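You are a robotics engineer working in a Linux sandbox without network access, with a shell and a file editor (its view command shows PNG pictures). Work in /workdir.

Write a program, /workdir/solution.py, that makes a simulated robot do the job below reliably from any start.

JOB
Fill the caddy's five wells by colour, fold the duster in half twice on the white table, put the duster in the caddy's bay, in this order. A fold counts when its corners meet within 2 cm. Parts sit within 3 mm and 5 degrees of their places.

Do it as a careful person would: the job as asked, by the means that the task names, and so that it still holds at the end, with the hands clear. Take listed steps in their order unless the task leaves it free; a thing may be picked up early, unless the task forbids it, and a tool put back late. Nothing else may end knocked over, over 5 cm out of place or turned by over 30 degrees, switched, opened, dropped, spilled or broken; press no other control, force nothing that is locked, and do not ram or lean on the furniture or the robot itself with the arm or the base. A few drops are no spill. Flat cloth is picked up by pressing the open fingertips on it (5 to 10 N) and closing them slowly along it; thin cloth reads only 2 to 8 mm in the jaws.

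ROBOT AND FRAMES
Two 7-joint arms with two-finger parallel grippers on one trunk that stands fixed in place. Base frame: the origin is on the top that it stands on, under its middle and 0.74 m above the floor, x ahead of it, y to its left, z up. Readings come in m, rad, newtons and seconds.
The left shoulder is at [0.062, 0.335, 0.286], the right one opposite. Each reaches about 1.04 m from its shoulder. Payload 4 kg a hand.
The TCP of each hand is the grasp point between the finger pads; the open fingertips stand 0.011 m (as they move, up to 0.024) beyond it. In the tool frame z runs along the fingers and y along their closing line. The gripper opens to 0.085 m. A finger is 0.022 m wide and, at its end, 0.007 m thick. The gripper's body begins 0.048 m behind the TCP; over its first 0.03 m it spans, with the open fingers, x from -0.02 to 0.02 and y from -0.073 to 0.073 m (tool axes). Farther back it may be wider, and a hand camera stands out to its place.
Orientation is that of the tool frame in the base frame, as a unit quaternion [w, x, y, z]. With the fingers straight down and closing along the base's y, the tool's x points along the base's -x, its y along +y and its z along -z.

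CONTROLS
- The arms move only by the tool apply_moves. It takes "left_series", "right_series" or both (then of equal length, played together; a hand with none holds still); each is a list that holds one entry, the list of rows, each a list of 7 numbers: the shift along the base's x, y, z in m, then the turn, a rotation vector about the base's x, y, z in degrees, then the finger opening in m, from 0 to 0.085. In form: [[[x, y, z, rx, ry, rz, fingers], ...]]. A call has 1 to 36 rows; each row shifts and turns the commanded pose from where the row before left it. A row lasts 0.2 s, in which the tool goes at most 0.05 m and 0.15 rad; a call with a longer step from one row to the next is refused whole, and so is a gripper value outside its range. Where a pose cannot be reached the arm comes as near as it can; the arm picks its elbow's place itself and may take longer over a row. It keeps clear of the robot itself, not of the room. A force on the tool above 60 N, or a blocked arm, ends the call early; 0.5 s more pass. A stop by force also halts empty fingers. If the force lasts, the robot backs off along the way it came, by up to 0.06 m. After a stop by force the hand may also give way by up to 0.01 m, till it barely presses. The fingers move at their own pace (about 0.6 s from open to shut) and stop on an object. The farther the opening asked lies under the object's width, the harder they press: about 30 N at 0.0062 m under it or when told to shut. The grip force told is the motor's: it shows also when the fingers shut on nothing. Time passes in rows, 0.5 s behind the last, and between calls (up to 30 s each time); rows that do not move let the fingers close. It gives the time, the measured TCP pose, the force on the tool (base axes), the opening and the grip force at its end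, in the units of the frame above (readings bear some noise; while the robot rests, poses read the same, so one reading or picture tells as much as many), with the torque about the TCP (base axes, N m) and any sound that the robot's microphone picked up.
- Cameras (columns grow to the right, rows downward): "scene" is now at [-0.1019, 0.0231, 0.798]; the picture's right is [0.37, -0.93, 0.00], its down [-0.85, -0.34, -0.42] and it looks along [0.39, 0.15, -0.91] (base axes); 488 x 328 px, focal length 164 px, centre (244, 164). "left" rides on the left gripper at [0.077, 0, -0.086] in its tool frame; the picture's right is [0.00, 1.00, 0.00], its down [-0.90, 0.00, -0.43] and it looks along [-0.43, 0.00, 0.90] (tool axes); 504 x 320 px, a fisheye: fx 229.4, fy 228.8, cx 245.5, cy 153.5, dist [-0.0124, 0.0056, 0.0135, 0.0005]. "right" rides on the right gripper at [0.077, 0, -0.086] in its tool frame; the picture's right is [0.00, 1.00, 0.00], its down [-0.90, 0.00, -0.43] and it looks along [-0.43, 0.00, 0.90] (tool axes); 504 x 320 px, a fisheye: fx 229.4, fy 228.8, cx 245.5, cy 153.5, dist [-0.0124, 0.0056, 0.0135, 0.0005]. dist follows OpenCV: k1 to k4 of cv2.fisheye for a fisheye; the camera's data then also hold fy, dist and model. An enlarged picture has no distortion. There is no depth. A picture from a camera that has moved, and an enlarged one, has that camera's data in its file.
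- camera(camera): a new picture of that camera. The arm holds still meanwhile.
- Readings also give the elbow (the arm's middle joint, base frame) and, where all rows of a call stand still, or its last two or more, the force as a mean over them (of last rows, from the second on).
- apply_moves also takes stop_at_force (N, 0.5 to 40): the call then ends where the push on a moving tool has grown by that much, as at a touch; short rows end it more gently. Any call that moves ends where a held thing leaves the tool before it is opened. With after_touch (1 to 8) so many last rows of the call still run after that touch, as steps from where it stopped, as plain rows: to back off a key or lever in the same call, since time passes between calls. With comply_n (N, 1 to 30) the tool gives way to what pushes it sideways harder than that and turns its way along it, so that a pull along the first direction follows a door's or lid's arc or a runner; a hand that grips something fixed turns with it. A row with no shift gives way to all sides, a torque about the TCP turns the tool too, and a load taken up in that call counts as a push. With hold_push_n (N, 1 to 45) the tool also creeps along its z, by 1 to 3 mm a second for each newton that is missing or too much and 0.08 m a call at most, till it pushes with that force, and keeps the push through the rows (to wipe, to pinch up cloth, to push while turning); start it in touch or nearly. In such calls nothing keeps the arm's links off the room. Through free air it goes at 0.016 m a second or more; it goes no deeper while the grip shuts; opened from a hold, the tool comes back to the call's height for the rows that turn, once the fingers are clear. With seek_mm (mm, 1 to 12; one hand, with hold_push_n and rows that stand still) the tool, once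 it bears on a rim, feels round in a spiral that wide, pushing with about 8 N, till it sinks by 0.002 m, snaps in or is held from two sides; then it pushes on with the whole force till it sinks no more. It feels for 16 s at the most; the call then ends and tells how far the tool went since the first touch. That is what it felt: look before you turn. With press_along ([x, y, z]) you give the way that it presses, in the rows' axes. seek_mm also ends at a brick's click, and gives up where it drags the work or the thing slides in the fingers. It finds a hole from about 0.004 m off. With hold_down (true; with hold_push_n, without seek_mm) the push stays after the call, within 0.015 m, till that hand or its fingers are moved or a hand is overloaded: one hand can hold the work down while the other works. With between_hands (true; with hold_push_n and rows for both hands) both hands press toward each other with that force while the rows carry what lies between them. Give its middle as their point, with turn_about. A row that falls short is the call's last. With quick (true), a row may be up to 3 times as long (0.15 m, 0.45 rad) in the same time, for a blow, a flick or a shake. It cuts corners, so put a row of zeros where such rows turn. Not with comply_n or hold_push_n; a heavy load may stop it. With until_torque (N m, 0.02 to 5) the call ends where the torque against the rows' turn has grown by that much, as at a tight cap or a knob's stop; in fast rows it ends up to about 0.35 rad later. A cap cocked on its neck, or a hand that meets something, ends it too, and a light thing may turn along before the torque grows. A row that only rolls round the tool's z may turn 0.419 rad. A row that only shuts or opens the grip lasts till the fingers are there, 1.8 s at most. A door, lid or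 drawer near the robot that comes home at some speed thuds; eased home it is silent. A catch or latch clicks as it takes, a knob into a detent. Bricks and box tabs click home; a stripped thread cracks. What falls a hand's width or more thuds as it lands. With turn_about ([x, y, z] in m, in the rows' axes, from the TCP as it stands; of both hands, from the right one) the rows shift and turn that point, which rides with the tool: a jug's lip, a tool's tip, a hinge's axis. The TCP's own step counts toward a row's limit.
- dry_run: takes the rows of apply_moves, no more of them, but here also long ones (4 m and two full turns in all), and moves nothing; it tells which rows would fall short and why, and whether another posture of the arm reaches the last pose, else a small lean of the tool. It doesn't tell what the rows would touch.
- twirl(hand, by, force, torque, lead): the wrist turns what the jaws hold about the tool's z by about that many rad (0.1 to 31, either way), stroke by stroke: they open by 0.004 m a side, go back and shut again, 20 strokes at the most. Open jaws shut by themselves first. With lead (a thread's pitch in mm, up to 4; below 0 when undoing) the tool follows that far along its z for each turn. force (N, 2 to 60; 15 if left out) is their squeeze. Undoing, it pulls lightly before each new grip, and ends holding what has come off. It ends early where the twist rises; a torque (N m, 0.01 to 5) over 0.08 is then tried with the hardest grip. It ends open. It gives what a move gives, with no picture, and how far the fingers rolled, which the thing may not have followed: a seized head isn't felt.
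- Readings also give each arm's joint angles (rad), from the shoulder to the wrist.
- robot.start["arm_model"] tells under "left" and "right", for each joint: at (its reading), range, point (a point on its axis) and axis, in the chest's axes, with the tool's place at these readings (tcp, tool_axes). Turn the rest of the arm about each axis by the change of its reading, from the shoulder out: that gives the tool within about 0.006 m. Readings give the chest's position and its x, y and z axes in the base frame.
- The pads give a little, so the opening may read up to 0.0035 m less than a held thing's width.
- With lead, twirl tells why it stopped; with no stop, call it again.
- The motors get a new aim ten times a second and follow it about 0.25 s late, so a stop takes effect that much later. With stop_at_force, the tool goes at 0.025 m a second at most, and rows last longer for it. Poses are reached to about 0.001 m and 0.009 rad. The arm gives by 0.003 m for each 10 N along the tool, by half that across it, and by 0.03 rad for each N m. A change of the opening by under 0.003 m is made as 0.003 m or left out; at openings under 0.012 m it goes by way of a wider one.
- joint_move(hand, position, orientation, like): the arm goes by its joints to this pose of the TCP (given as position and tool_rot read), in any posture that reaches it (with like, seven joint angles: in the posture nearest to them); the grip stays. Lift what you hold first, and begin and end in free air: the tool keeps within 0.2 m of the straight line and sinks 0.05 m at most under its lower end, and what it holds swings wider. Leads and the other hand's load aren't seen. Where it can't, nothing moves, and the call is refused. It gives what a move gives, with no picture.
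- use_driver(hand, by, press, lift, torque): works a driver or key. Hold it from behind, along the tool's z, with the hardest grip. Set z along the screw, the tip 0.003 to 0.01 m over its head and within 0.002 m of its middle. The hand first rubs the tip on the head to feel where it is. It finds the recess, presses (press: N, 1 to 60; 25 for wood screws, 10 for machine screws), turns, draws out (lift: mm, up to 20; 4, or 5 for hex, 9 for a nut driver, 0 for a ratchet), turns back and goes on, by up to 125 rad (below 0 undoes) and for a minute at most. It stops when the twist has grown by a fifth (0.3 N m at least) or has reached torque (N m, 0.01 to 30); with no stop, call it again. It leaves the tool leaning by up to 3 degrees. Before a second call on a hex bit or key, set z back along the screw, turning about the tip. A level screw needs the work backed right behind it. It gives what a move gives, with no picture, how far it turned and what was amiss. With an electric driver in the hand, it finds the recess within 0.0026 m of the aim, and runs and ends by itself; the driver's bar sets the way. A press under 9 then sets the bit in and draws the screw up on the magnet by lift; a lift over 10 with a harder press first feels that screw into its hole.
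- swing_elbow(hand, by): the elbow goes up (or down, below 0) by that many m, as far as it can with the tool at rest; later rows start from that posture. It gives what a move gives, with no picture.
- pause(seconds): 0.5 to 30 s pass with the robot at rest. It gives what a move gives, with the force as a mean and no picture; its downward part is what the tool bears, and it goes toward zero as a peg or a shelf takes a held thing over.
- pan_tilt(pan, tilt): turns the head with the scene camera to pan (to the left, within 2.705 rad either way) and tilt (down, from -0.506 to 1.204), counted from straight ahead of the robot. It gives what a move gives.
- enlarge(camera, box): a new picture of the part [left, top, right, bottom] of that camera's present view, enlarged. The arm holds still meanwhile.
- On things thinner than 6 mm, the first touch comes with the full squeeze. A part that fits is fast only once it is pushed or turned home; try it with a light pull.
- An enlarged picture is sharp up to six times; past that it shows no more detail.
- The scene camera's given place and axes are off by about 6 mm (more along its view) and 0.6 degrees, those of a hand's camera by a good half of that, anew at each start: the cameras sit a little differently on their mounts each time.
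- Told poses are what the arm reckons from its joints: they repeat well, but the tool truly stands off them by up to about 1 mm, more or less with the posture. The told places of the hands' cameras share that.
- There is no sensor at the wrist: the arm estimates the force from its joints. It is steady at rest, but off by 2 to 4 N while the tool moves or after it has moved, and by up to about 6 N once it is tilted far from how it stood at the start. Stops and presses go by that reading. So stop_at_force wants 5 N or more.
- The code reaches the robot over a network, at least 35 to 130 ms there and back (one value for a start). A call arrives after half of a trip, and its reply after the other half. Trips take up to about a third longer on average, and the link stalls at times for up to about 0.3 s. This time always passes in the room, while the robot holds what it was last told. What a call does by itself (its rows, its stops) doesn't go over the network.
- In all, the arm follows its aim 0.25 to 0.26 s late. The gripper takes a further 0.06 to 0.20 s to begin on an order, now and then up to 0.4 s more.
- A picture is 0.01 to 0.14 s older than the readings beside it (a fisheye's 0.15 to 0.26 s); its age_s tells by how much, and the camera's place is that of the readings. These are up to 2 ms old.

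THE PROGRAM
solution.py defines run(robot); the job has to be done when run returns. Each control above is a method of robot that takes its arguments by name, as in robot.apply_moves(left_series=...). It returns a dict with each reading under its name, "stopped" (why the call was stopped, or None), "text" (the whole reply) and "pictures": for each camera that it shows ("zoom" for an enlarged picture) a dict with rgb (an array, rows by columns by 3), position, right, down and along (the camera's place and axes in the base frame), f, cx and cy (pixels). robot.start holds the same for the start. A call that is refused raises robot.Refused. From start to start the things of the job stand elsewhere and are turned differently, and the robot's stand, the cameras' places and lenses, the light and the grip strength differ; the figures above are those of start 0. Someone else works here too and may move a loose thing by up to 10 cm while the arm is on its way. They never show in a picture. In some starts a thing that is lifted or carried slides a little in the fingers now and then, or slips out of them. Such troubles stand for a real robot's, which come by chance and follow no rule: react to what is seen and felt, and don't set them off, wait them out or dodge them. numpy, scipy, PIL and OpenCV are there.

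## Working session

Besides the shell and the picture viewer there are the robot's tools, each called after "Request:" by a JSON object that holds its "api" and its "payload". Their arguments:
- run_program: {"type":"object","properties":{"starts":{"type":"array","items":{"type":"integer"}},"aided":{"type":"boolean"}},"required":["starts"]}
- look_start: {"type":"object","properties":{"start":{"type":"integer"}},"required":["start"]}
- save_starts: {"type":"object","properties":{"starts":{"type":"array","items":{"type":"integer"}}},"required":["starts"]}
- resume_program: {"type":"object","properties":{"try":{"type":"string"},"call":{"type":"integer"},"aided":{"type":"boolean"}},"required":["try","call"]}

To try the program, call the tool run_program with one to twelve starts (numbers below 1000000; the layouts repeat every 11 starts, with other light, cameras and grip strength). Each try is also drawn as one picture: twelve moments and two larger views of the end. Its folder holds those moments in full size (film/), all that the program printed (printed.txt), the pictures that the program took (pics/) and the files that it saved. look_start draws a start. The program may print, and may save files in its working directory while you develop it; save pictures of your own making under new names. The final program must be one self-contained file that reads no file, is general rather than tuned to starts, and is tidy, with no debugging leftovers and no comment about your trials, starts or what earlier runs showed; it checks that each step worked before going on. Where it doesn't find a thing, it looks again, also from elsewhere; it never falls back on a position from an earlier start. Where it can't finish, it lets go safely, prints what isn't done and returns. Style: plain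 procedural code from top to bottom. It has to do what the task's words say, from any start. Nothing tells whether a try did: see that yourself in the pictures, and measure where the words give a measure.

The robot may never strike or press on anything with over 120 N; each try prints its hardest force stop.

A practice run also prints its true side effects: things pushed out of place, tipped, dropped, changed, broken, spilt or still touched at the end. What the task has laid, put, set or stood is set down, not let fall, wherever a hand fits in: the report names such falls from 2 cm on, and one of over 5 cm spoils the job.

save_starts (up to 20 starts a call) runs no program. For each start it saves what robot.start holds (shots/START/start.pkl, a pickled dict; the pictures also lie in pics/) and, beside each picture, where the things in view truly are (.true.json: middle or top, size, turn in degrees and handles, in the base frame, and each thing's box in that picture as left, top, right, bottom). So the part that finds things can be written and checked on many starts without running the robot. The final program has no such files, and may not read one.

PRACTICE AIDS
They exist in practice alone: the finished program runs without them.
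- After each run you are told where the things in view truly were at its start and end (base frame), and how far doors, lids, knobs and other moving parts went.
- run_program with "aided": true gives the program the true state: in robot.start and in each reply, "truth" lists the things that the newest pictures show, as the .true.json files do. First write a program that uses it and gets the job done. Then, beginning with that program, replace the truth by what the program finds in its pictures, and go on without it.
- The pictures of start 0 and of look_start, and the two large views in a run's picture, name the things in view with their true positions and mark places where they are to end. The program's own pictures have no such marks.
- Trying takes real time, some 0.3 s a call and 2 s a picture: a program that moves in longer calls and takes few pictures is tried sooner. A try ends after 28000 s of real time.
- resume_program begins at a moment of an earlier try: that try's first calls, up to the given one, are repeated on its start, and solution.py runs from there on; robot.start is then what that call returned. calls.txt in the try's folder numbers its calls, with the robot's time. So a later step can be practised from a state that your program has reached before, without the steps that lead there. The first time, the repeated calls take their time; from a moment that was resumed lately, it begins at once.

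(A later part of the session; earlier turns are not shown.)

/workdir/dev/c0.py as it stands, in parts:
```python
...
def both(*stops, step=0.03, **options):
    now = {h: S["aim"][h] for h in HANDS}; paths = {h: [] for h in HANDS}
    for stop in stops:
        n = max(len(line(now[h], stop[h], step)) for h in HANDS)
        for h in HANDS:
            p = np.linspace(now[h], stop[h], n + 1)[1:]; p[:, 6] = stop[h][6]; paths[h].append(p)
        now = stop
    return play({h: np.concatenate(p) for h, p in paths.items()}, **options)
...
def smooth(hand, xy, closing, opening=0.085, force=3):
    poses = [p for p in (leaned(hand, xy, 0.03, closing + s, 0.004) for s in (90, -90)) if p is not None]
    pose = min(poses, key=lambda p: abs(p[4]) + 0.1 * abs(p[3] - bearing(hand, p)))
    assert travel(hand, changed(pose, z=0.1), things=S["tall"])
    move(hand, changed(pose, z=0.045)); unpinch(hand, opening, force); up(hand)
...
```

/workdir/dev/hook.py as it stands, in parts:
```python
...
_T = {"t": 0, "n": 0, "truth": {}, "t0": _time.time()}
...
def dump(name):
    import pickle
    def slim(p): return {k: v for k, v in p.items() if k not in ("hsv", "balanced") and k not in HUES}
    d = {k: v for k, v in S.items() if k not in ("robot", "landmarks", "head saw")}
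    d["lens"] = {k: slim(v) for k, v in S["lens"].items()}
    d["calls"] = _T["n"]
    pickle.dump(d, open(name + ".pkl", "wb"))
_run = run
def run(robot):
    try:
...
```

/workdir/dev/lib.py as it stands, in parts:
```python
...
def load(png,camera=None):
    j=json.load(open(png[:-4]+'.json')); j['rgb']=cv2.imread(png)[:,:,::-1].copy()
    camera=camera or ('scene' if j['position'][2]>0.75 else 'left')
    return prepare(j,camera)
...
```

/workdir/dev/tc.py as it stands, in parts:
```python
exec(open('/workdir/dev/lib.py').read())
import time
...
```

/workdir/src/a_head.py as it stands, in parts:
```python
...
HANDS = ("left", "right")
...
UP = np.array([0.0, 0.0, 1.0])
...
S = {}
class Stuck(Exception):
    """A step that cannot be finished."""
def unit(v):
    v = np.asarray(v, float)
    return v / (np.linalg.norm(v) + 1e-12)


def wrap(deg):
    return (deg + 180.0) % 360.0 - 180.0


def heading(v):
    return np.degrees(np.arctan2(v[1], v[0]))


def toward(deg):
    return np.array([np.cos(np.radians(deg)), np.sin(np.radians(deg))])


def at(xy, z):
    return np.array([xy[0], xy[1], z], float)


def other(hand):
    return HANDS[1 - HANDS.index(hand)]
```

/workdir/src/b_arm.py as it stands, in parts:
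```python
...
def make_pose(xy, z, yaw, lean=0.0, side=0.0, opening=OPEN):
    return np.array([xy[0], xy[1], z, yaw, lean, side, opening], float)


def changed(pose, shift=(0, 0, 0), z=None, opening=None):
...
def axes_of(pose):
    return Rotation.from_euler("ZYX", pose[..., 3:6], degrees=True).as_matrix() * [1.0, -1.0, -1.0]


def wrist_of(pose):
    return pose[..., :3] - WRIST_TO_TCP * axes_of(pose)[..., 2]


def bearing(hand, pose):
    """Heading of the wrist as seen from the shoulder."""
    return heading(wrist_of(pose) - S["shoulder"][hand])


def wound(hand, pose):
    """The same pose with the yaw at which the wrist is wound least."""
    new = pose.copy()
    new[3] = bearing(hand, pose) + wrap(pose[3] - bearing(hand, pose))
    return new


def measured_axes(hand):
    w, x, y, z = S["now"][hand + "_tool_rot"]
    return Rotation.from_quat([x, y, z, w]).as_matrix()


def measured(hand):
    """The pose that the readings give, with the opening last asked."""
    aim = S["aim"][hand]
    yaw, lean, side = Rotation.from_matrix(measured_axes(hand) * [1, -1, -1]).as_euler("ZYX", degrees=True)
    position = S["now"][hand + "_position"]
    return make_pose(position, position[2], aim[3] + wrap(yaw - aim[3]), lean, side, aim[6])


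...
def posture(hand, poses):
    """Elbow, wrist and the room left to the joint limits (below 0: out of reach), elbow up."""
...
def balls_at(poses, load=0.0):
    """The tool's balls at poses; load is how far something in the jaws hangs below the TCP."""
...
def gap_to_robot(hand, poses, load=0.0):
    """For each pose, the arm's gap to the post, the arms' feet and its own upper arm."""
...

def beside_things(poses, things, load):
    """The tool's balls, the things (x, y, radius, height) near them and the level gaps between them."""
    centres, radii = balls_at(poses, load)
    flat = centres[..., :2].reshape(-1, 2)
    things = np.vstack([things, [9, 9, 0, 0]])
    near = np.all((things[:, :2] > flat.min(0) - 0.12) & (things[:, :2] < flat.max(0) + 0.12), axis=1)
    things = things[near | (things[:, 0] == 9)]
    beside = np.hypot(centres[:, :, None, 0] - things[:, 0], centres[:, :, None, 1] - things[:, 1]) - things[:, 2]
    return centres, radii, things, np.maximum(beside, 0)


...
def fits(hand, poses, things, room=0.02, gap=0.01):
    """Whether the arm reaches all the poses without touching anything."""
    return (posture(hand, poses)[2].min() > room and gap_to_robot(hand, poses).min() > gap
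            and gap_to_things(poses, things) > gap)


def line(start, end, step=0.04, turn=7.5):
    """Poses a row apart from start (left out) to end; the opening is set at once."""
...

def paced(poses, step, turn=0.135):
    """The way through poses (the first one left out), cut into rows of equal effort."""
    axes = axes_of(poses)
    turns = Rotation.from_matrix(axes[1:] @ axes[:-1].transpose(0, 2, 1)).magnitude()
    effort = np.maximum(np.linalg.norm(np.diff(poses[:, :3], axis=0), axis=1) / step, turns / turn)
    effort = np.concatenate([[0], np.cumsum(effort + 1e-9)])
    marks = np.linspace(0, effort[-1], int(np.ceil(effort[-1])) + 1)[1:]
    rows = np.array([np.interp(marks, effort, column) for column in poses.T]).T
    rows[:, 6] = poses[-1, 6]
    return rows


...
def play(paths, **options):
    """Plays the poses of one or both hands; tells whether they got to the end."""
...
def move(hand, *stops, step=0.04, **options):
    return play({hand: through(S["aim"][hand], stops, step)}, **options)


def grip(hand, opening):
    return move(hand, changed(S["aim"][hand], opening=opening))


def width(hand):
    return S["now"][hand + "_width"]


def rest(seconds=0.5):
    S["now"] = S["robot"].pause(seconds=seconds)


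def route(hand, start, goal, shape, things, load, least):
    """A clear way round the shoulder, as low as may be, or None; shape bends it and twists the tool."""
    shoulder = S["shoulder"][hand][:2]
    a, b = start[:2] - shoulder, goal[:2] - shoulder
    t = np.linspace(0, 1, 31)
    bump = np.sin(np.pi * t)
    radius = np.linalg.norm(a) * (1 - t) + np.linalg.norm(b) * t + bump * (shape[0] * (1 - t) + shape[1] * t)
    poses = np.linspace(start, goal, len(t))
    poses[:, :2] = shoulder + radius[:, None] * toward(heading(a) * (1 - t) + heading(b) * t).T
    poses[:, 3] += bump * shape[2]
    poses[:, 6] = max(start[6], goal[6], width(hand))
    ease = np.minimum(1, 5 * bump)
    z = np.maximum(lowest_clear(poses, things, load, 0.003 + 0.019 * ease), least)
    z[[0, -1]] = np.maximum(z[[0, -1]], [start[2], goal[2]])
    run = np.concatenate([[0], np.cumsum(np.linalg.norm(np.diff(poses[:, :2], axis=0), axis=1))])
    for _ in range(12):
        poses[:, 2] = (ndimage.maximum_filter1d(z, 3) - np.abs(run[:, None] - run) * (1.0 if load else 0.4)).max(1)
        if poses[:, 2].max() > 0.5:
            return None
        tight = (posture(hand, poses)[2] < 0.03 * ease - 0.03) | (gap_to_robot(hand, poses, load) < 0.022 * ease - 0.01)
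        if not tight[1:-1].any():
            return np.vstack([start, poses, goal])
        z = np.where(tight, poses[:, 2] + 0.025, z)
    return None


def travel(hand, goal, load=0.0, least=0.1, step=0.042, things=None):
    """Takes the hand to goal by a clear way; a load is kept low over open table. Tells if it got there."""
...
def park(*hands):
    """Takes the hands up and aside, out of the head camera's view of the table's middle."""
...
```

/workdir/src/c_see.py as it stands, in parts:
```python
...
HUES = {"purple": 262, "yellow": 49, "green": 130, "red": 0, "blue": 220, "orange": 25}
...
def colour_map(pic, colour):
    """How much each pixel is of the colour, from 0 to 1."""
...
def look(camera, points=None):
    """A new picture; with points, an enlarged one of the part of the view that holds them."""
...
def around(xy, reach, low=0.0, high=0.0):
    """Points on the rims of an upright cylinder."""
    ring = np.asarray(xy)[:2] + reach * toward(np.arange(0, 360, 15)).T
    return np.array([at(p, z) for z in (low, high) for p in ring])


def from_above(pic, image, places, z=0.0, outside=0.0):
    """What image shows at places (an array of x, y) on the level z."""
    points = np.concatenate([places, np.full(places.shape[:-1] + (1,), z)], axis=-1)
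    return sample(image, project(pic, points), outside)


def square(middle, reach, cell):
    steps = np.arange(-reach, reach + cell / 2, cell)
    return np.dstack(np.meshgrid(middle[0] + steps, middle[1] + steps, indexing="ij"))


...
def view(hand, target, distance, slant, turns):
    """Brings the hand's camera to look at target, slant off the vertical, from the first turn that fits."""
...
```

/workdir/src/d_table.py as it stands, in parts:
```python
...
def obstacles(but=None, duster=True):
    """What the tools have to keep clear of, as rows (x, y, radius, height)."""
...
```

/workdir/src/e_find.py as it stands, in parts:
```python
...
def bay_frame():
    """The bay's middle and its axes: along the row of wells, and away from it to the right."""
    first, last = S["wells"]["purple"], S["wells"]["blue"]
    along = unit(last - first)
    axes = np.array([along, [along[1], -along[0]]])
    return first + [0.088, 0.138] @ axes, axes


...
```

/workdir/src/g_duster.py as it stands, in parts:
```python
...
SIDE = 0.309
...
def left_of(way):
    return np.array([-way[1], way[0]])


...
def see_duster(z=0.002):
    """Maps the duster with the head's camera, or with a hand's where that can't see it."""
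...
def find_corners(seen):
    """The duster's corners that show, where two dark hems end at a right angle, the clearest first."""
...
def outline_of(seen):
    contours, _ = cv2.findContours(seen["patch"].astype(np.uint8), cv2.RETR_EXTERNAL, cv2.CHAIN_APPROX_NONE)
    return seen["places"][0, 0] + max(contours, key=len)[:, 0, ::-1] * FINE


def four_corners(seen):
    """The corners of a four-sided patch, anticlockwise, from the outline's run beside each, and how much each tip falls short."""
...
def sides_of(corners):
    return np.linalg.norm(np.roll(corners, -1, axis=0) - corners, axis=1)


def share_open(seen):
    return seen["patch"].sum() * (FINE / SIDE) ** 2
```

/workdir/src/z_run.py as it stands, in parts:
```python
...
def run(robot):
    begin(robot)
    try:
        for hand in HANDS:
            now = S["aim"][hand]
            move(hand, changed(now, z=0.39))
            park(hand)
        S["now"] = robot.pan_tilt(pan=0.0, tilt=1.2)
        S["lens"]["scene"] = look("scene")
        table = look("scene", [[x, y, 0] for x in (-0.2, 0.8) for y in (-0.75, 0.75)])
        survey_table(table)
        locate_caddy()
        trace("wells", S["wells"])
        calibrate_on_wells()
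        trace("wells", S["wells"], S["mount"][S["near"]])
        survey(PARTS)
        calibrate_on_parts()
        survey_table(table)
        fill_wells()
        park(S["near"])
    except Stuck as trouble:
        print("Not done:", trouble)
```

View /workdir/pics/m.png

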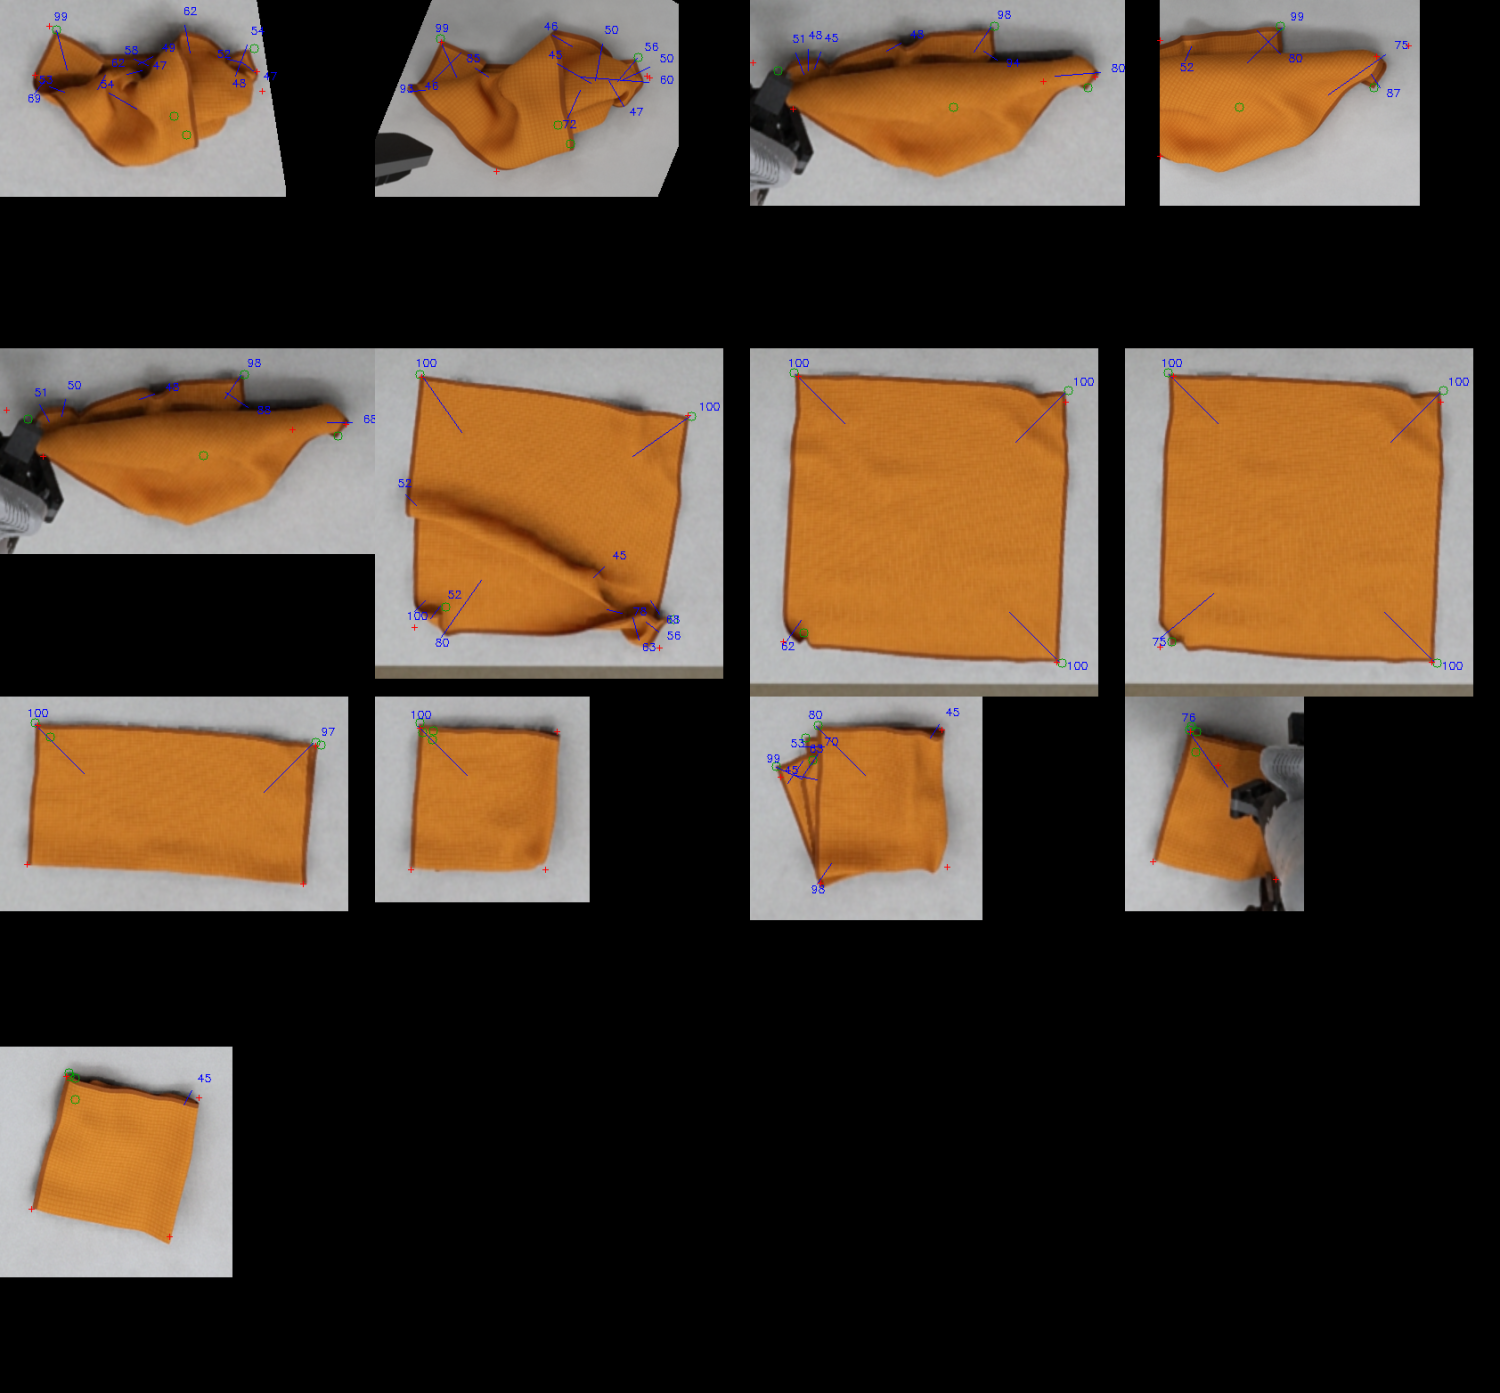

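```bash
cd /workdir && python3 - <<'EOF'
s=open('src/b_arm.py').read()
s=s.replace('''def beside_things(''','''def gap_between(poses):
    """The gap between the two arms, for each of the poses of both."""
    arms = []
    for hand in HANDS:
        centres, radii = balls_at(poses[hand])
        elbow, wrist, _ = posture(hand, poses[hand])
        links = np.concatenate([np.linspace(elbow, wrist, 6), np.linspace(elbow, S["shoulder"][hand], 7)])
        arms.append((np.concatenate([centres, links.transpose(1, 0, 2)], axis=1), np.append(radii, [0.05] * 13)))
    (a, a_radii), (b, b_radii) = arms
    return (np.linalg.norm(a[:, :, None] - b[:, None], axis=3) - a_radii[:, None] - b_radii).min((1, 2))


def beside_things(''',1)
s=s.replace('''        if not tight[1:-1].any():
            return np.vstack([start, poses, goal])
''','''        if not tight[1:-1].any():
            apart = gap_between({hand: poses, other(hand): S["aim"][other(hand)]}) > 0.025 * ease - 0.01
            return np.vstack([start, poses, goal]) if apart[1:-1].all() else None
''',1)
s=s.replace('''def wrist_of(''','''def tipping(way, angle):
    """The turn that tips an upright tool so that its wrist leads along way."""
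    return Rotation.from_rotvec(np.cross(UP, at(way, 0)) * np.radians(angle)).as_matrix()


def oriented(pose, axes):
    """The pose with the tool's axes replaced, its yaw wound as before."""
    yaw, lean, side = Rotation.from_matrix(axes * [1, -1, -1]).as_euler("ZYX", degrees=True)
    return make_pose(pose, pose[2], pose[3] + wrap(yaw - pose[3]), lean, side, pose[6])


def wrist_of(''',1)
s=s.replace('''    aim = S["aim"][hand]
    yaw, lean, side = Rotation.from_matrix(measured_axes(hand) * [1, -1, -1]).as_euler("ZYX", degrees=True)
    position = S["now"][hand + "_position"]
    return make_pose(position, position[2], aim[3] + wrap(yaw - aim[3]), lean, side, aim[6])
''','''    pose = oriented(S["aim"][hand], measured_axes(hand))
    pose[:3] = S["now"][hand + "_position"]
    return pose
''',1)
s=s.replace('''def paced(''','''def together(start, stops, step=0.02):
    """Poses a row apart for the hands in stops, which reach each stop at the same time."""
    paths = {hand: [] for hand in stops[0]}
    for stop in stops:
        count = max(len(line(start[hand], stop[hand], step)) for hand in paths)
        for hand in paths:
            paths[hand].append(np.linspace(changed(start[hand], opening=stop[hand][6]), stop[hand], count + 1)[1:])
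        start = stop
    return {hand: np.concatenate(parts) for hand, parts in paths.items()}


def paced(''',1)
s=s.replace('''def grip(hand''','''def move_together(*stops, step=0.02, **options):
    return play(together(S["aim"], stops, step), **options)


def grip(hand''',1)
open('src/b_arm.py','w').write(s)
EOF
cat >> src/g_duster.py <<'EOF'
def unmoved(seen):
    """Whether the head's camera shows no cloth beside the place where the duster was seen."""
    if seen["pic"]["camera"] != "scene":
        return True
    spots = seen["places"][seen["patch"]][::400]
    places = square(spots.mean(0), 0.33, 0.002)
    pic = look("scene", [around(spot, 0.07) for spot in spots])
    now, before = (from_above(p, colour_map(p, "orange"), places, 0.002) > 0.5 for p in (pic, seen["pic"]))
    new = now & ~ndimage.binary_dilation(before, iterations=2) & (places[..., 0] < S["edge"] - 0.005)
    new &= ndimage.binary_propagation(now & before, mask=now)
    trace("unmoved", new.sum(), now.sum())
    return new.sum() < 60


def flat_square(seen):
    """The corners of the duster if it lies spread out flat, else None."""
    corners, short = four_corners(seen)
    for found in find_corners(seen):
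        off = np.linalg.norm(corners - found["tip"], axis=1)
        if found["clear"] > 0.9 and found["bare"] > 0.9 and off.min() < 0.016:
            corners[np.argmin(off)], short[np.argmin(off)] = found["tip"], 0
    trace("square", share_open(seen), sides_of(corners), short)
    return corners if share_open(seen) > 0.95 and np.abs(sides_of(corners) - SIDE).max() < 0.02 and short.max() < 0.02 else None


def folded_corners(seen, way):
    """The corners of the folded duster, anticlockwise, first the two of the side that faces way."""
    corners = four_corners(seen)[0]
    return np.roll(corners, -np.argmax((corners + np.roll(corners, -1, axis=0)) @ way), axis=0)


EOF
cat > src/h_cloth.py <<'EOF'
# ---------------------------------------------------------------- pinching and laying cloth

# Ways of laying hanging cloth. stops: how far before their end the hands pass, how high, and how far
# they are tipped ahead. The cloth ends from behind to ahead of the hands and half to either side.
KITE = dict(stops=((-0.37, 0.44, 0), (-0.35, 0.4, 0), (0, 0.05, 0)), behind=0.38, ahead=0.03, half=0.07, overhang=-0.06, ease=45)
SHEET = dict(stops=((-0.33, 0.34, 0), (-0.32, 0.31, 0), (-0.265, 0.275, 0), (-0.16, 0.165, 0), (-0.06, 0.065, 0), (0, 0.036, 0)),
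             behind=0.285, ahead=0.025, half=0.155, overhang=0.1, ease=30)
STRIP = dict(stops=((-0.2, 0.2, 0), (-0.19, 0.175, 0), (-0.13, 0.145, 0), (-0.07, 0.1, 0), (-0.03, 0.05, 0), (0, 0.032, 0)),
             behind=0.15, ahead=0.01, half=0.155, overhang=0.05, ease=15)
PACK = dict(stops=((-0.23, 0.195, 0), (-0.22, 0.17, 0), (-0.16, 0.14, 10), (-0.1, 0.095, 30), (-0.06, 0.058, 40),
                   (-0.035, 0.041, 45), (0, 0.041, 45)), behind=0.155, ahead=0.01, half=0.08, overhang=0.05, ease=0)
EASINGS = np.array(sorted(itertools.product(range(-30, 31, 10), repeat=2), key=lambda tilt: np.hypot(*tilt)))
TIPS = 0.0225  # how far the half-shut fingertips stand beyond the TCP


def eased(hand, pose, most):
    """The pose, tilted as little as the arm needs, or None; on the table the jaws stay level."""
    tilts = EASINGS[(np.hypot(*EASINGS.T) <= most) & ((EASINGS[:, 1] == 0) | (pose[2] > 0.045))]
    poses = np.tile(pose, (len(tilts), 1))
    poses[:, 4:6] += tilts
    poses = poses[posture(hand, poses)[2] > 0.04][:12]
    good = poses[gap_to_robot(hand, poses) > 0.012] if len(poses) else poses
    return good[0] if len(good) else None


def passable(paths, things):
    """Whether the hands can follow the paths, clear of things and of each other."""
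    return (all(fits(hand, poses, things, 0.0, 0.005) for hand, poses in paths.items())
            and (len(paths) < 2 or gap_between(paths).min() > 0.005))


def pinch_poses(hand, spot, closing, opening):
    """The poses in which the hand can pinch at spot, closing along that heading."""
    poses = []
    for yaw in (closing + 90, closing - 90):
        pose = eased(hand, wound(hand, make_pose(spot, 0.025, yaw, opening=opening)), 20)
        if pose is not None:
            pose[:2] -= TIPS * axes_of(pose)[:2, 2]
            if fits(hand, np.array([pose, changed(pose, z=0.1)]), obstacles(duster=False), 0.0):
                poses.append(pose)
    return poses


def pinch_choices(*pinches):
    """All ways in which the hands can make the pinches (spot, closing, opening), one each."""
    choices = []
    for hands in itertools.permutations(HANDS, len(pinches)):
        poses = [pinch_poses(hand, *pinch) for hand, pinch in zip(hands, pinches)]
        choices += [dict(zip(hands, choice)) for choice in itertools.product(*poses)]
    return [grips for grips in choices if len(grips) < 2 or gap_between(grips).min() > 0.015]


def carried(grips, place, turn, way, tilt, ease):
    """The grips moved as one, their middle to place, turned and tipped; None if they can't get there."""
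    middle = np.mean([pose[:3] for pose in grips.values()], axis=0)
    turning = tipping(way, tilt) @ Rotation.from_euler("z", turn, degrees=True).as_matrix()
    moved = {}
    for hand, pose in grips.items():
        new = oriented(changed(pose, (0, 0, 0, turn), opening=0.0), turning @ axes_of(pose))
        new[:3] = place + turning @ (pose[:3] - middle)
        moved[hand] = eased(hand, new, ease)
        if moved[hand] is None:
            return None
    return moved


def places_to_lay(lay, way):
    """Where the hands may end so that the cloth lies on the open table, and what each place costs."""
    things = obstacles(duster=False)
    feet = [[0.01, 0, 0.055]] + [[*shoulder[:2], 0.07] for shoulder in S["shoulder"].values()]
    things = np.vstack([feet, things[:, :3] + np.outer(things[:, 3] > 0.1, [0, 0, 0.03])])[:, None]
    middles = np.array(list(itertools.product(np.arange(0.15, 0.5, 0.015), np.arange(-0.21, 0.22, 0.03))))
    ends = middles + way * (lay["behind"] - lay["ahead"]) / 2
    along, across = (things[..., :2] - ends) @ way, np.abs((things[..., :2] - ends) @ left_of(way))
    good = np.ones(len(ends), bool)
    for behind, gap, overhang in ((lay["behind"], 0.025, -0.008), (-lay["stops"][0][0], 0.0, lay["overhang"])):
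        beyond = np.maximum(np.maximum(-behind - along, along - lay["ahead"]), 0)
        good &= (np.hypot(beyond, np.maximum(across - lay["half"], 0)) - things[..., 2]).min(0) > gap
        good &= ends[:, 0] + max(way[0] * lay["ahead"], -way[0] * behind) + lay["half"] * abs(way[1]) < S["edge"] + overhang
    return ends[good], np.linalg.norm(middles[good] - [0.31, 0], axis=1)


def plan_lay(choices, leads, lay, liked):
    """Picks grips among the choices and the stops by which they lay the cloth on the table, or None.

    leads are the headings, as the cloth is held now, that may go first; liked(grips) are the best to lay along.
    """
    options = []
    for direction in range(-180, 180, 15):
        ends, costs = places_to_lay(lay, toward(direction))
        for grips, lead in itertools.product(choices, leads):
            turn = wrap(direction - lead)
            winding = max(abs(pose[3] - bearing(hand, pose)) + 2 * abs(pose[4]) for hand, pose in grips.items())
            cost = 0.0004 * abs(turn) + 0.0002 * winding + 0.002 * np.abs(wrap(direction - np.array(liked(grips)))).min()
            options += [(cost + extra, grips, turn, toward(direction), end) for end, extra in zip(ends, costs)]
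    things, top = obstacles(duster=False), lay["stops"][0][1]
    for cost, grips, turn, way, end in sorted(options, key=lambda option: option[0])[:6000]:
        stops = []
        for back, z, tilt in lay["stops"][::-1]:
            stops.insert(0, carried(grips, at(end + back * way, z), turn, way, tilt, lay["ease"]))
            if stops[0] is None:
                break
        else:
            middle = np.mean([pose[:3] for pose in grips.values()], axis=0)
            stops.insert(0, carried(grips, at(middle, max(middle[2], min(top, 0.3))), 0, way, 0, lay["ease"]))
            if stops[0] is not None and passable(together(grips, stops, 0.05), things):
                trace("plan", cost, turn, way, end, {hand: pose[3:6] for hand, pose in grips.items()})
                return {"grips": grips, "stops": stops, "way": way}
    trace("no plan", len(choices), len(options))
    return None


def holding(*hands):
    return all(S["aim"][hand][6] == 0 and width(hand) > 0.0006 for hand in hands)


def press_and_slide(hands, openings, force):
    """Brings the fingertips down on the cloth and takes the jaws through the openings while they press."""
    for hand in hands:
        move(hand, changed(S["aim"][hand], z=0.005), step=0.004, stop_at_force=5)
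    rows = {hand: np.array([changed(S["aim"][hand], opening=opening) for opening in openings]) for hand in hands}
    play(rows, hold_push_n=force, press_along=[0, 0, -1])
    rest()


def pinch(grips, seen):
    """Pinches the cloth in the poses, if it still lies as seen; tells whether the jaws hold it."""
    for hand, pose in grips.items():
        if not travel(hand, changed(pose, z=0.1), things=obstacles(duster=False)):
            return False
    if not move_together({hand: changed(pose, z=0.075) for hand, pose in grips.items()}) or not unmoved(seen):
        return False
    move_together({hand: changed(pose, z=0.045) for hand, pose in grips.items()})
    opening = max(pose[6] for pose in grips.values())
    press_and_slide(grips, [opening] * 2 + list(np.linspace(opening, 0, 5)), 7)
    trace("pinched", [(hand, measured(hand)[2], width(hand)) for hand in grips])
    return holding(*grips)


def follow(plan):
    """Lifts the cloth and lays it by the plan; tells whether it is still held at the end."""
    done = move_together(*plan["stops"][:2], step=0.025)
    rest()
    done = done and holding(*plan["grips"]) and move_together(*plan["stops"][2:], step=0.018)
    rest()
    trace("laid", done, [width(hand) for hand in plan["grips"]])
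    return done and holding(*plan["grips"])


def let_go(*hands, opening=0.022):
    """Opens the jaws and draws the hands back along their fingers."""
    play({hand: np.array([changed(S["aim"][hand], opening=max(opening, S["aim"][hand][6]))] * 3) for hand in hands})
    move_together({hand: changed(S["aim"][hand], -0.07 * axes_of(S["aim"][hand])[:, 2]) for hand in hands})


def kite_headings(grips):
    return [90 if "left" in grips else -90]


def put_down():
    """Gets the duster out of the hands, laid on the table, and the arms out of the way."""
    rest()
    held = sorted((hand for hand in HANDS if holding(hand)), key=lambda hand: S["aim"][hand][0])
    for hand in HANDS:
        now = S["aim"][hand]
        if hand not in held[:1] and now[2] < 0.35:
            let_go(hand)
        elif hand not in held[:1]:
            grip(hand, 0.03)
    if held:
        hand = held[0]
        if S["aim"][hand][2] > 0.07:
            park(other(hand))
            plan = plan_lay([{hand: S["aim"][hand]}], range(0, 360, 45), KITE, kite_headings)
            if plan is None or not follow(plan):
                move(hand, changed(S["aim"][hand], z=0.06), stop_at_force=10)
        let_go(hand)
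    park(*HANDS)


EOF
cat > src/i_fold.py <<'EOF'
# ---------------------------------------------------------------- spreading and folding the duster

def corner_pinch(corner):
    """The pinch that takes a corner: along its diagonal, as far in as it lies smooth."""
    inset = np.clip(corner["depth"] - 0.012, 0.032, 0.042)
    return corner["tip"] + inset * corner["inward"], heading(corner["inward"]), 0.04


def ranked_corners(seen):
    corners = [corner for corner in find_corners(seen) if corner["clear"] > 0.8 and corner["depth"] > 0.021]
    trace("corners", [(corner["tip"], corner["clear"], corner["bare"], corner["depth"]) for corner in corners])
    return sorted(corners, key=lambda corner: -corner["clear"] - 0.15 * corner["bare"] - 4 * min(corner["depth"], 0.05))


def rim_spots(seen):
    """Places all round the duster's outline that can stand in for corners, the farthest out first."""
    outline, middle = outline_of(seen), seen["places"][seen["patch"]].mean(0)
    spots = []
    for tip in sorted(outline, key=lambda tip: -np.linalg.norm(tip - middle)):
        if all(np.linalg.norm(tip - spot["tip"]) > 0.06 for spot in spots):
            near = seen["places"][seen["patch"] & (np.linalg.norm(seen["places"] - tip, axis=2) < 0.04)]
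            spots.append({"tip": tip, "inward": unit(near.mean(0) - tip), "depth": 0.0})
    return spots


def neighbours(a, b):
    """Whether two corners lie as the ends of one outstretched edge do."""
    edge = b["tip"] - a["tip"]
    turns = np.array([wrap(heading(a["inward"]) - heading(edge)), -wrap(heading(b["inward"]) - heading(-edge))])
    return 0.26 < np.linalg.norm(edge) < 0.325 and np.abs(turns - 45 * np.sign(turns[0])).max() < 30


def stretch():
    """Draws the hands apart until the cloth between them is just taut."""
    left, right = (S["aim"][hand] for hand in HANDS)
    apart, spare = unit((left - right)[:2]), (0.3 - np.linalg.norm((left - right)[:2])) / 2
    stop = {"left": changed(left, apart * spare), "right": changed(right, -apart * spare)}
    if spare > 0 and passable(together(S["aim"], [stop]), obstacles(duster=False)):
        move_together(stop, step=0.0025, stop_at_force=5)
        move_together({"left": changed(S["aim"]["left"], -apart * 0.006), "right": changed(S["aim"]["right"], apart * 0.006)})
    trace("stretched", np.linalg.norm((left - right)[:2]), np.linalg.norm((S["aim"]["left"] - S["aim"]["right"])[:2]))


def lay_by_corners(seen, a, b):
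    """Takes two neighbouring corners, lets the duster hang from them and draws it out flat; tells if it tried."""
    lead = heading(b["tip"] - a["tip"]) - 90 * np.sign(left_of(b["tip"] - a["tip"]) @ (a["inward"] + b["inward"]))
    plan = plan_lay(pinch_choices(corner_pinch(a), corner_pinch(b)), [lead], SHEET, lambda grips: [0, 180])
    if plan and pinch(plan["grips"], seen) and follow(plan):
        press_and_slide(HANDS, [0.0] * 2 + list(np.linspace(0.004, 0.04, 8)), 4)
        let_go(*HANDS)
    return plan is not None


def take_second_corner(hand, spots, seen):
    """With one corner in the hand, takes one of the spots with the other and lays the duster by both."""
    held = S["aim"][hand]
    for spot in spots:
        choices = [{hand: held, other(hand): pose} for pose in pinch_poses(other(hand), *corner_pinch(spot))]
        across = heading(spot["tip"] - held[:2]) + 90
        plan = plan_lay([grips for grips in choices if gap_between(grips).min() > 0.01], [across, across + 180], SHEET, lambda grips: [0])
        if plan:
            if pinch({other(hand): plan["grips"][other(hand)]}, seen) and move_together(*plan["stops"][:2], step=0.025):
                stretch()
                plan = plan_lay([dict(S["aim"])], [heading(plan["way"])], SHEET, lambda grips: [heading(plan["way"])]) or plan
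                if holding(*HANDS) and follow(plan):
                    let_go(*HANDS, opening=0.035)
            return True
    return False


def draw_out(seen, corner):
    """Lifts the duster by one corner and draws it out long, till a neighbouring corner shows; tells if it tried."""
    plan = plan_lay(pinch_choices(corner_pinch(corner)), [heading(-corner["inward"])], KITE, kite_headings)
    if plan is None or not pinch(plan["grips"], seen):
        return plan is not None
    hand, = plan["grips"]
    for turns in ((180, 135, -135), (90, -90), ()):
        if plan is None or not follow(plan):
            break
        seen, held = see_duster(0.006), S["aim"][hand]
        spots = ranked_corners(seen) + ([] if turns else rim_spots(seen))
        spots = [spot for spot in spots if 0.17 < np.linalg.norm(spot["tip"] - held[:2]) < 0.3]
        if take_second_corner(hand, spots, seen) or not turns:
            break
        plan = plan_lay([{hand: held}], heading(plan["way"]) + np.array(turns), KITE, kite_headings)
    return True


def spread_duster():
    """Works on the duster until it lies flat; gives the last look at it and its corners."""
    for attempt in range(12):
        put_down()
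        seen = see_duster()
        flat = flat_square(seen)
        if flat is not None:
            return seen, flat
        corners = ranked_corners(seen)
        pairs = [pair for pair in itertools.combinations(corners, 2) if neighbours(*pair)]
        if not any(lay_by_corners(seen, *pair) for pair in pairs):
            spots = corners + rim_spots(seen)
            any(draw_out(seen, spot) for spot in spots[attempt // 3:] + spots[:attempt // 3])
    raise Stuck("the duster could not be spread out")


def first_fold(seen, corners):
    """Lifts the flat duster by the middles of two facing edges and lays it doubled; gives the way it went."""
    middles = (corners + np.roll(corners, -1, axis=0)) / 2
    for k in sorted((0, 1), key=lambda k: abs((middles[k + 2] - middles[k])[0])):
        crease = unit(middles[k + 2] - middles[k])
        across = heading(crease) + 90
        choices = pinch_choices((middles[k] + 0.016 * crease, across, 0.04), (middles[k + 2] - 0.016 * crease, across, 0.04))
        plan = plan_lay(choices, [across, across + 180], STRIP, lambda grips: [0, 180])
        if plan:
            if pinch(plan["grips"], seen) and follow(plan):
                let_go(*HANDS)
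                return plan["way"]
            return None
    raise Stuck("the arms can't make the first fold")


def ridge_grips(hand, corners):
    """Poses for the second fold: hand pinches the folded edge and lifts it, the other takes the ridge's open end and levels it."""
    middle = (corners[0] + corners[1]) / 2
    out = unit(middle - (corners[2] + corners[3]) / 2)
    pinching = wound(hand, make_pose(middle - 0.0055 * out, 0.027, heading(out), 10, opening=0.045))
    lifted = changed(pinching, z=0.097, opening=0.0)
    taking = wound(other(hand), make_pose(pinching[:2] - 0.133 * out, 0.039, heading(-out), 26, opening=0.055))
    level = make_pose(pinching[:2] - 0.133 * out, 0.077, taking[3], 7, opening=0.0)
    return pinching, lifted, taking, level


def second_fold(seen, corners):
    """Raises a ridge across the doubled duster, takes both its ends and lays it fourfold; gives the way it went."""
    things, choices = obstacles(duster=False), []
    for hand in HANDS:
        pinching, lifted, taking, level = ridge_grips(hand, corners)
        if passable({hand: np.array([pinching, lifted, lifted]), other(hand): np.array([changed(level, z=0.15), taking, level])}, things):
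            choices.append({hand: lifted, other(hand): level})
    along = heading(corners[1] - corners[0])
    plan = plan_lay(choices, [along, along + 180], PACK, lambda grips: [90 if S["near"] == "left" else -90])
    if plan is None:
        return None
    hand = next(iter(plan["grips"]))
    pinching, lifted, taking, level = ridge_grips(hand, corners)
    if not (pinch({hand: pinching}, seen) and move(hand, lifted, step=0.01)
            and travel(other(hand), changed(taking, -0.08 * axes_of(taking)[:, 2]), things=things)
            and move(other(hand), taking, step=0.015)):
        return None
    play({other(hand): np.array([changed(taking, opening=opening) for opening in np.linspace(taking[6], 0, 4)])})
    rest()
    trace("ridge", width(hand), width(other(hand)))
    if holding(*HANDS) and move(other(hand), level, step=0.012) and follow(plan):
        let_go(*HANDS)
        return plan["way"]
    return None


def plan_into_bay(hand, pose, lead):
    """Stops by which the hand, holding the folded duster's back in pose, draws it into the bay, or None."""
    middle, axes = bay_frame()
    long_run = ((-0.22, 0.2, 0), (-0.13, 0.15, 0.3), (-0.06, 0.09, 0.8), (0.02, 0.05, 1), (0.075, 0.04, 1))
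    short_run = ((-0.1, 0.215, 0), (-0.085, 0.18, 0), (-0.04, 0.145, 0.3), (0.01, 0.09, 0.8), (0.045, 0.05, 1), (0.08, 0.04, 1))
    things = obstacles(duster=False)
    ways = sorted([*axes, *-axes], key=lambda way: -way @ middle)
    for profile, tilt, flip, way in itertools.product((long_run, short_run), (35, 20, 0), (0, 180), ways):
        if profile is long_run and way @ axes[1] > 0.5:
            continue
        turn = wrap(heading(way) - lead + flip)
        stops = [carried({hand: pose}, at(middle + way * along, z), turn + extra, way, tilt * share, 45 if z > 0.08 else 0)
                 for along, z, share in profile for extra in [wound(hand, changed(make_pose(middle, 0, pose[3] + turn)))[3] - pose[3] - turn]]
        if None not in stops and passable(together(stops[0], stops[1:]), things):
            trace("bay plan", len(profile), tilt, flip, way, stops[0][hand])
            return stops
    return None


def put_in_bay(seen, corners):
    """Takes the folded duster by its back and draws it into the bay; tells whether it got there."""
    hand = S["near"]
    middle = (corners[0] + corners[1]) / 2
    out = -left_of(unit(corners[1] - corners[0]))
    for pose in sorted(pinch_poses(hand, middle - 0.008 * out, heading(out), 0.045), key=lambda pose: abs(pose[3] - bearing(hand, pose))):
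        stops = plan_into_bay(hand, pose, heading(out))
        if stops:
            break
    else:
        raise Stuck("the arm can't bring the duster into the bay")
    if not (pinch({hand: pose}, seen) and move(hand, changed(S["aim"][hand], (*(-0.04 * out), 0.18)), step=0.015)):
        return False
    rest()
    trace("pack", width(hand))
    if not (travel(hand, stops[0][hand], load=0.17, least=0.2, step=0.025, things=obstacles(duster=False))
            and move_together(*stops[1:], step=0.018)):
        return False
    let_go(hand)
    return True


def fold_duster():
    S["heap"] = np.zeros((0, 4))
    way = first_fold(*spread_duster())
    put_down()
    if way is not None:
        seen = see_duster(0.005)
        corners = folded_corners(seen, way)
        trace("strip", sides_of(corners), share_open(seen))
        way = second_fold(seen, corners)
        put_down()
    if way is not None:
        seen = see_duster(0.008)
        corners = folded_corners(seen, way)
        trace("pack", sides_of(corners), share_open(seen))
        if put_in_bay(seen, corners):
            view(S["near"], at(bay_frame()[0], 0), 0.33, 10, (0, 30, -30, 60, -60))
            look(S["near"], around(bay_frame()[0], 0.15))
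        put_down()


EOF
python3 - <<'EOF'
s=open('/workdir/src/z_run.py').read()
s=s.replace('''        park(S["near"])
''','''        park(S["near"])
        dump("wells")
        fold_duster()
''')
open('/workdir/src/z_run.py','w').write(s)
s=open('/workdir/dev/hook.py').read()
s=s.replace('''_run = run
''','''def _note(tag, pic):
    import pickle
    _T["k"] = _T.get("k", 0) + 1
    cv2.imwrite("s%02d_%s.png" % (_T["k"], tag), pic["rgb"][:, :, ::-1])
    t = _T["truth"].get("duster", {})
    c = np.array(t.get("own_corners", np.zeros((4, 3)))); d = np.linalg.norm(c[:, None] - c, axis=2)
    trace("TRUE", _T["k"], tag, (c * 1000).round().astype(int).tolist(), t.get("lies_open"), "dist", np.sort(d[np.triu_indices(4, 1)] * 1000).round().astype(int).tolist())
    pickle.dump((tag, {k: v for k, v in pic.items() if k not in ("hsv", "balanced") and k not in HUES}, t, S["white"].get(pic["camera"])), open("s%02d.pk" % _T["k"], "wb"))
_map_duster = map_duster
def map_duster(pic, spots, z):
    _note("seen", pic); dump("at%d" % _T["n"]); return _map_duster(pic, spots, z)
_run = run
''')
open('/workdir/dev/hook.py','w').write(s)
EOF
cat > dev/c1.py <<'EOF'
def experiment():
    fold_duster()
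EOF
echo "010_start4/end.pkl 010_start10/end.pkl" > dev/states.txt; ./build.sh dev/resume.py dev/c1.py
cat > /tmp/p.py <<'EOF'
exec(open('/workdir/dev/lib.py').read())
import time
np.set_printoptions(precision=3,suppress=True,linewidth=200)
def trace(*a): print('  ',*a)
def sq(c,a,l,w): 
    e=toward(a);n=left_of(e); return np.array([c+e*l/2-n*w/2,c+e*l/2+n*w/2,c-e*l/2+n*w/2,c-e*l/2-n*w/2])
for run,edge in (('010_start4',0.485),('010_start7',None),('010_start10',None),('010_start2',None),('010_start8',None)):
    S.update(pickle.load(open('/workdir/runs/%s/end.pkl'%run,'rb'))); S['heap']=np.zeros((0,4))
    print(run,S['edge'],S['leaflet'],bay_frame()[0]); t0=time.time()
    s=1 if S['near']=='left' else -1
    c={'tip':np.array([0.13,0.08*s]),'inward':toward(60*s),'depth':0.045}
    p=plan_lay(pinch_choices(corner_pinch(c)), [heading(-c["inward"])], KITE, kite_headings)
    mid=np.array([min(0.31,S['edge']-0.165),0 if s>0 else 0.1]); q=sq(mid,0,SIDE,SIDE)
    for i,j,lead in ((0,1,0),(2,3,180)):
        a,b=({'tip':q[k],'inward':unit(mid-q[k]),'depth':0.08} for k in (i,j))
        p=plan_lay(pinch_choices(corner_pinch(a), corner_pinch(b)), [lead], SHEET, lambda grips: [0, 180])
    p=plan_lay(pinch_choices((mid+[0,0.14],0,0.04),(mid-[0,0.14],0,0.04)),[0,180],STRIP,lambda g:[0,180])
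    end=np.mean([x[:2] for x in p['stops'][-1].values()],0); q=sq(end-0.07*p['way'],heading(p['way']),0.155,SIDE)
    ch=[]
    for hand in HANDS:
        pinching, lifted, taking, level = ridge_grips(hand, q)
        if passable({hand: np.array([pinching, lifted, lifted]), other(hand): np.array([changed(level, z=0.15), taking, level])}, obstacles(duster=False)): ch.append({hand: lifted, other(hand): level})
    along=heading(q[1]-q[0]); p=plan_lay(ch,[along,along+180],PACK,lambda g:[90*s])
    if p:
        end=np.mean([x[:2] for x in p['stops'][-1].values()],0)
        for pose in pinch_poses(S['near'],end,heading(p['way']),0.045): plan_into_bay(S['near'],pose,heading(p['way']))
    print(time.time()-t0)
EOF
python3 /tmp/p.py
```

```text
2041 solution.py
010_start4 0.4875000000000004 [-0.088  0.397  1.37 ] [0.326 0.574]
   plan 0.031230930624503692 30.0 [ 0. -1.] [ 0.315 -0.175] {'right': array([150.,   0.,   0.])}
   plan 0.008262337307814019 0.0 [1. 0.] [0.445 0.   ] {'right': array([45.,  0.,  0.]), 'left': array([-45.,   0.,   0.])}
   no plan 0 0
   plan 0.015555939229099782 0.0 [-1. -0.] [ 0.245 -0.   ] {'left': array([-90.,   0.,   0.]), 'right': array([90.,  0.,  0.])}
   plan 0.03127672296701398 0.0 [0. 1.] [0.315 0.072] {'right': array([180.,  10.,   0.]), 'left': array([0., 7., 0.])}
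   bay plan 5 35 0 [0.002 1.   ] [  0.326   0.354   0.2   179.914   0.     10.      0.   ]
   bay plan 5 35 0 [0.002 1.   ] [ 0.326  0.354  0.2   -0.086  0.     0.     0.   ]
1.2973392009735107
010_start7 0.4400000000000003 [-0.143  0.267 -1.15 ] [0.272 0.524]
   plan 0.03623192266668058 30.0 [ 0. -1.] [ 0.3   -0.175] {'right': array([150.,   0.,   0.])}
   plan 0.042777104936798295 0.0 [1. 0.] [0.4 0. ] {'right': array([45.,  0.,  0.]), 'left': array([-45.,   0.,   0.])}
   no plan 0 0
   plan 0.017194910133442428 0.0 [-1. -0.] [ 0.245 -0.   ] {'left': array([-90.,  10.,   0.]), 'right': array([90., 10.,  0.])}
   plan 0.03127908137455501 0.0 [0. 1.] [0.315 0.072] {'right': array([180.,  10.,   0.]), 'left': array([0., 7., 0.])}
   bay plan 5 35 0 [-0.  1.] [  0.272   0.304   0.2   180.002  10.     10.      0.   ]
   bay plan 5 35 0 [-0.  1.] [0.272 0.304 0.2   0.002 0.    0.    0.   ]
1.2220242023468018
010_start10 0.6050000000000004 [  0.388  -0.469 190.646] [ 0.077 -0.574]
   plan 0.05664573531817148 -30.0 [0. 1.] [0.315 0.205] {'left': array([-150.,    0.,    0.])}
   plan 0.010867183373577744 0.0 [1. 0.] [0.445 0.   ] {'right': array([45.,  0.,  0.]), 'left': array([-45.,   0.,   0.])}
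   no plan 0 0
   plan 0.02089013851009505 0.0 [-1. -0.] [ 0.245 -0.   ] {'left': array([-90.,  10.,   0.]), 'right': array([90.,  0.,  0.])}
   plan 0.10837680366101947 15.0 [ 0.259 -0.966] [ 0.364 -0.04 ] {'left': array([-180.,   10.,    0.]), 'right': array([0., 7., 0.])}
   bay plan 5 20 0 [ 1.    -0.001] [-0.143 -0.574  0.2   89.962  0.    30.     0.   ]
   bay plan 5 20 0 [ 1.    -0.001] [ -0.143  -0.574   0.2   -90.038   0.      0.      0.   ]
2.2580008506774902
010_start2 0.6050000000000004 [  0.414  -0.349 190.061] [ 0.076 -0.576]
   plan 0.13222891146440724 -45.0 [0.259 0.966] [0.285 0.169] {'left': array([-150.,    0.,    0.])}
   plan 0.09641740476553144 0.0 [1. 0.] [0.43 0.09] {'right': array([45.,  0.,  0.]), 'left': array([-45.,   0.,   0.])}
   no plan 0 0
   plan 0.1060235138683802 0.0 [-1. -0.] [0.245 0.09 ] {'left': array([-90.,  10.,   0.]), 'right': array([90.,  0.,  0.])}
   plan 0.3924186793832694 -30.0 [0.5   0.866] [0.291 0.063] {'right': array([180.,  10.,   0.]), 'left': array([0., 7., 0.])}
   bay plan 5 20 0 [1.    0.007] [-0.144 -0.578  0.2   90.424  0.    30.     0.   ]
   bay plan 5 20 0 [1.    0.007] [ -0.144  -0.578   0.2   -89.576   0.      0.      0.   ]
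6.668983697891235
010_start8 0.6050000000000004 [  0.397  -0.449 189.704] [ 0.074 -0.58 ]
   plan 0.0566432197151782 -30.0 [0. 1.] [0.315 0.205] {'left': array([-150.,    0.,    0.])}
   plan 0.010866388347804255 0.0 [1. 0.] [0.445 0.   ] {'right': array([45.,  0.,  0.]), 'left': array([-45.,   0.,   0.])}
   no plan 0 0
   plan 0.020888131524597783 0.0 [-1. -0.] [ 0.245 -0.   ] {'left': array([-90.,  10.,   0.]), 'right': array([90.,  0.,  0.])}
   plan 0.12989884640085508 30.0 [ 0.5   -0.866] [ 0.336 -0.033] {'left': array([-180.,   10.,    0.]), 'right': array([0., 7., 0.])}
   bay plan 5 20 0 [1.    0.005] [-0.146 -0.581  0.2   90.307  0.    30.     0.   ]
2.6810641288757324
```

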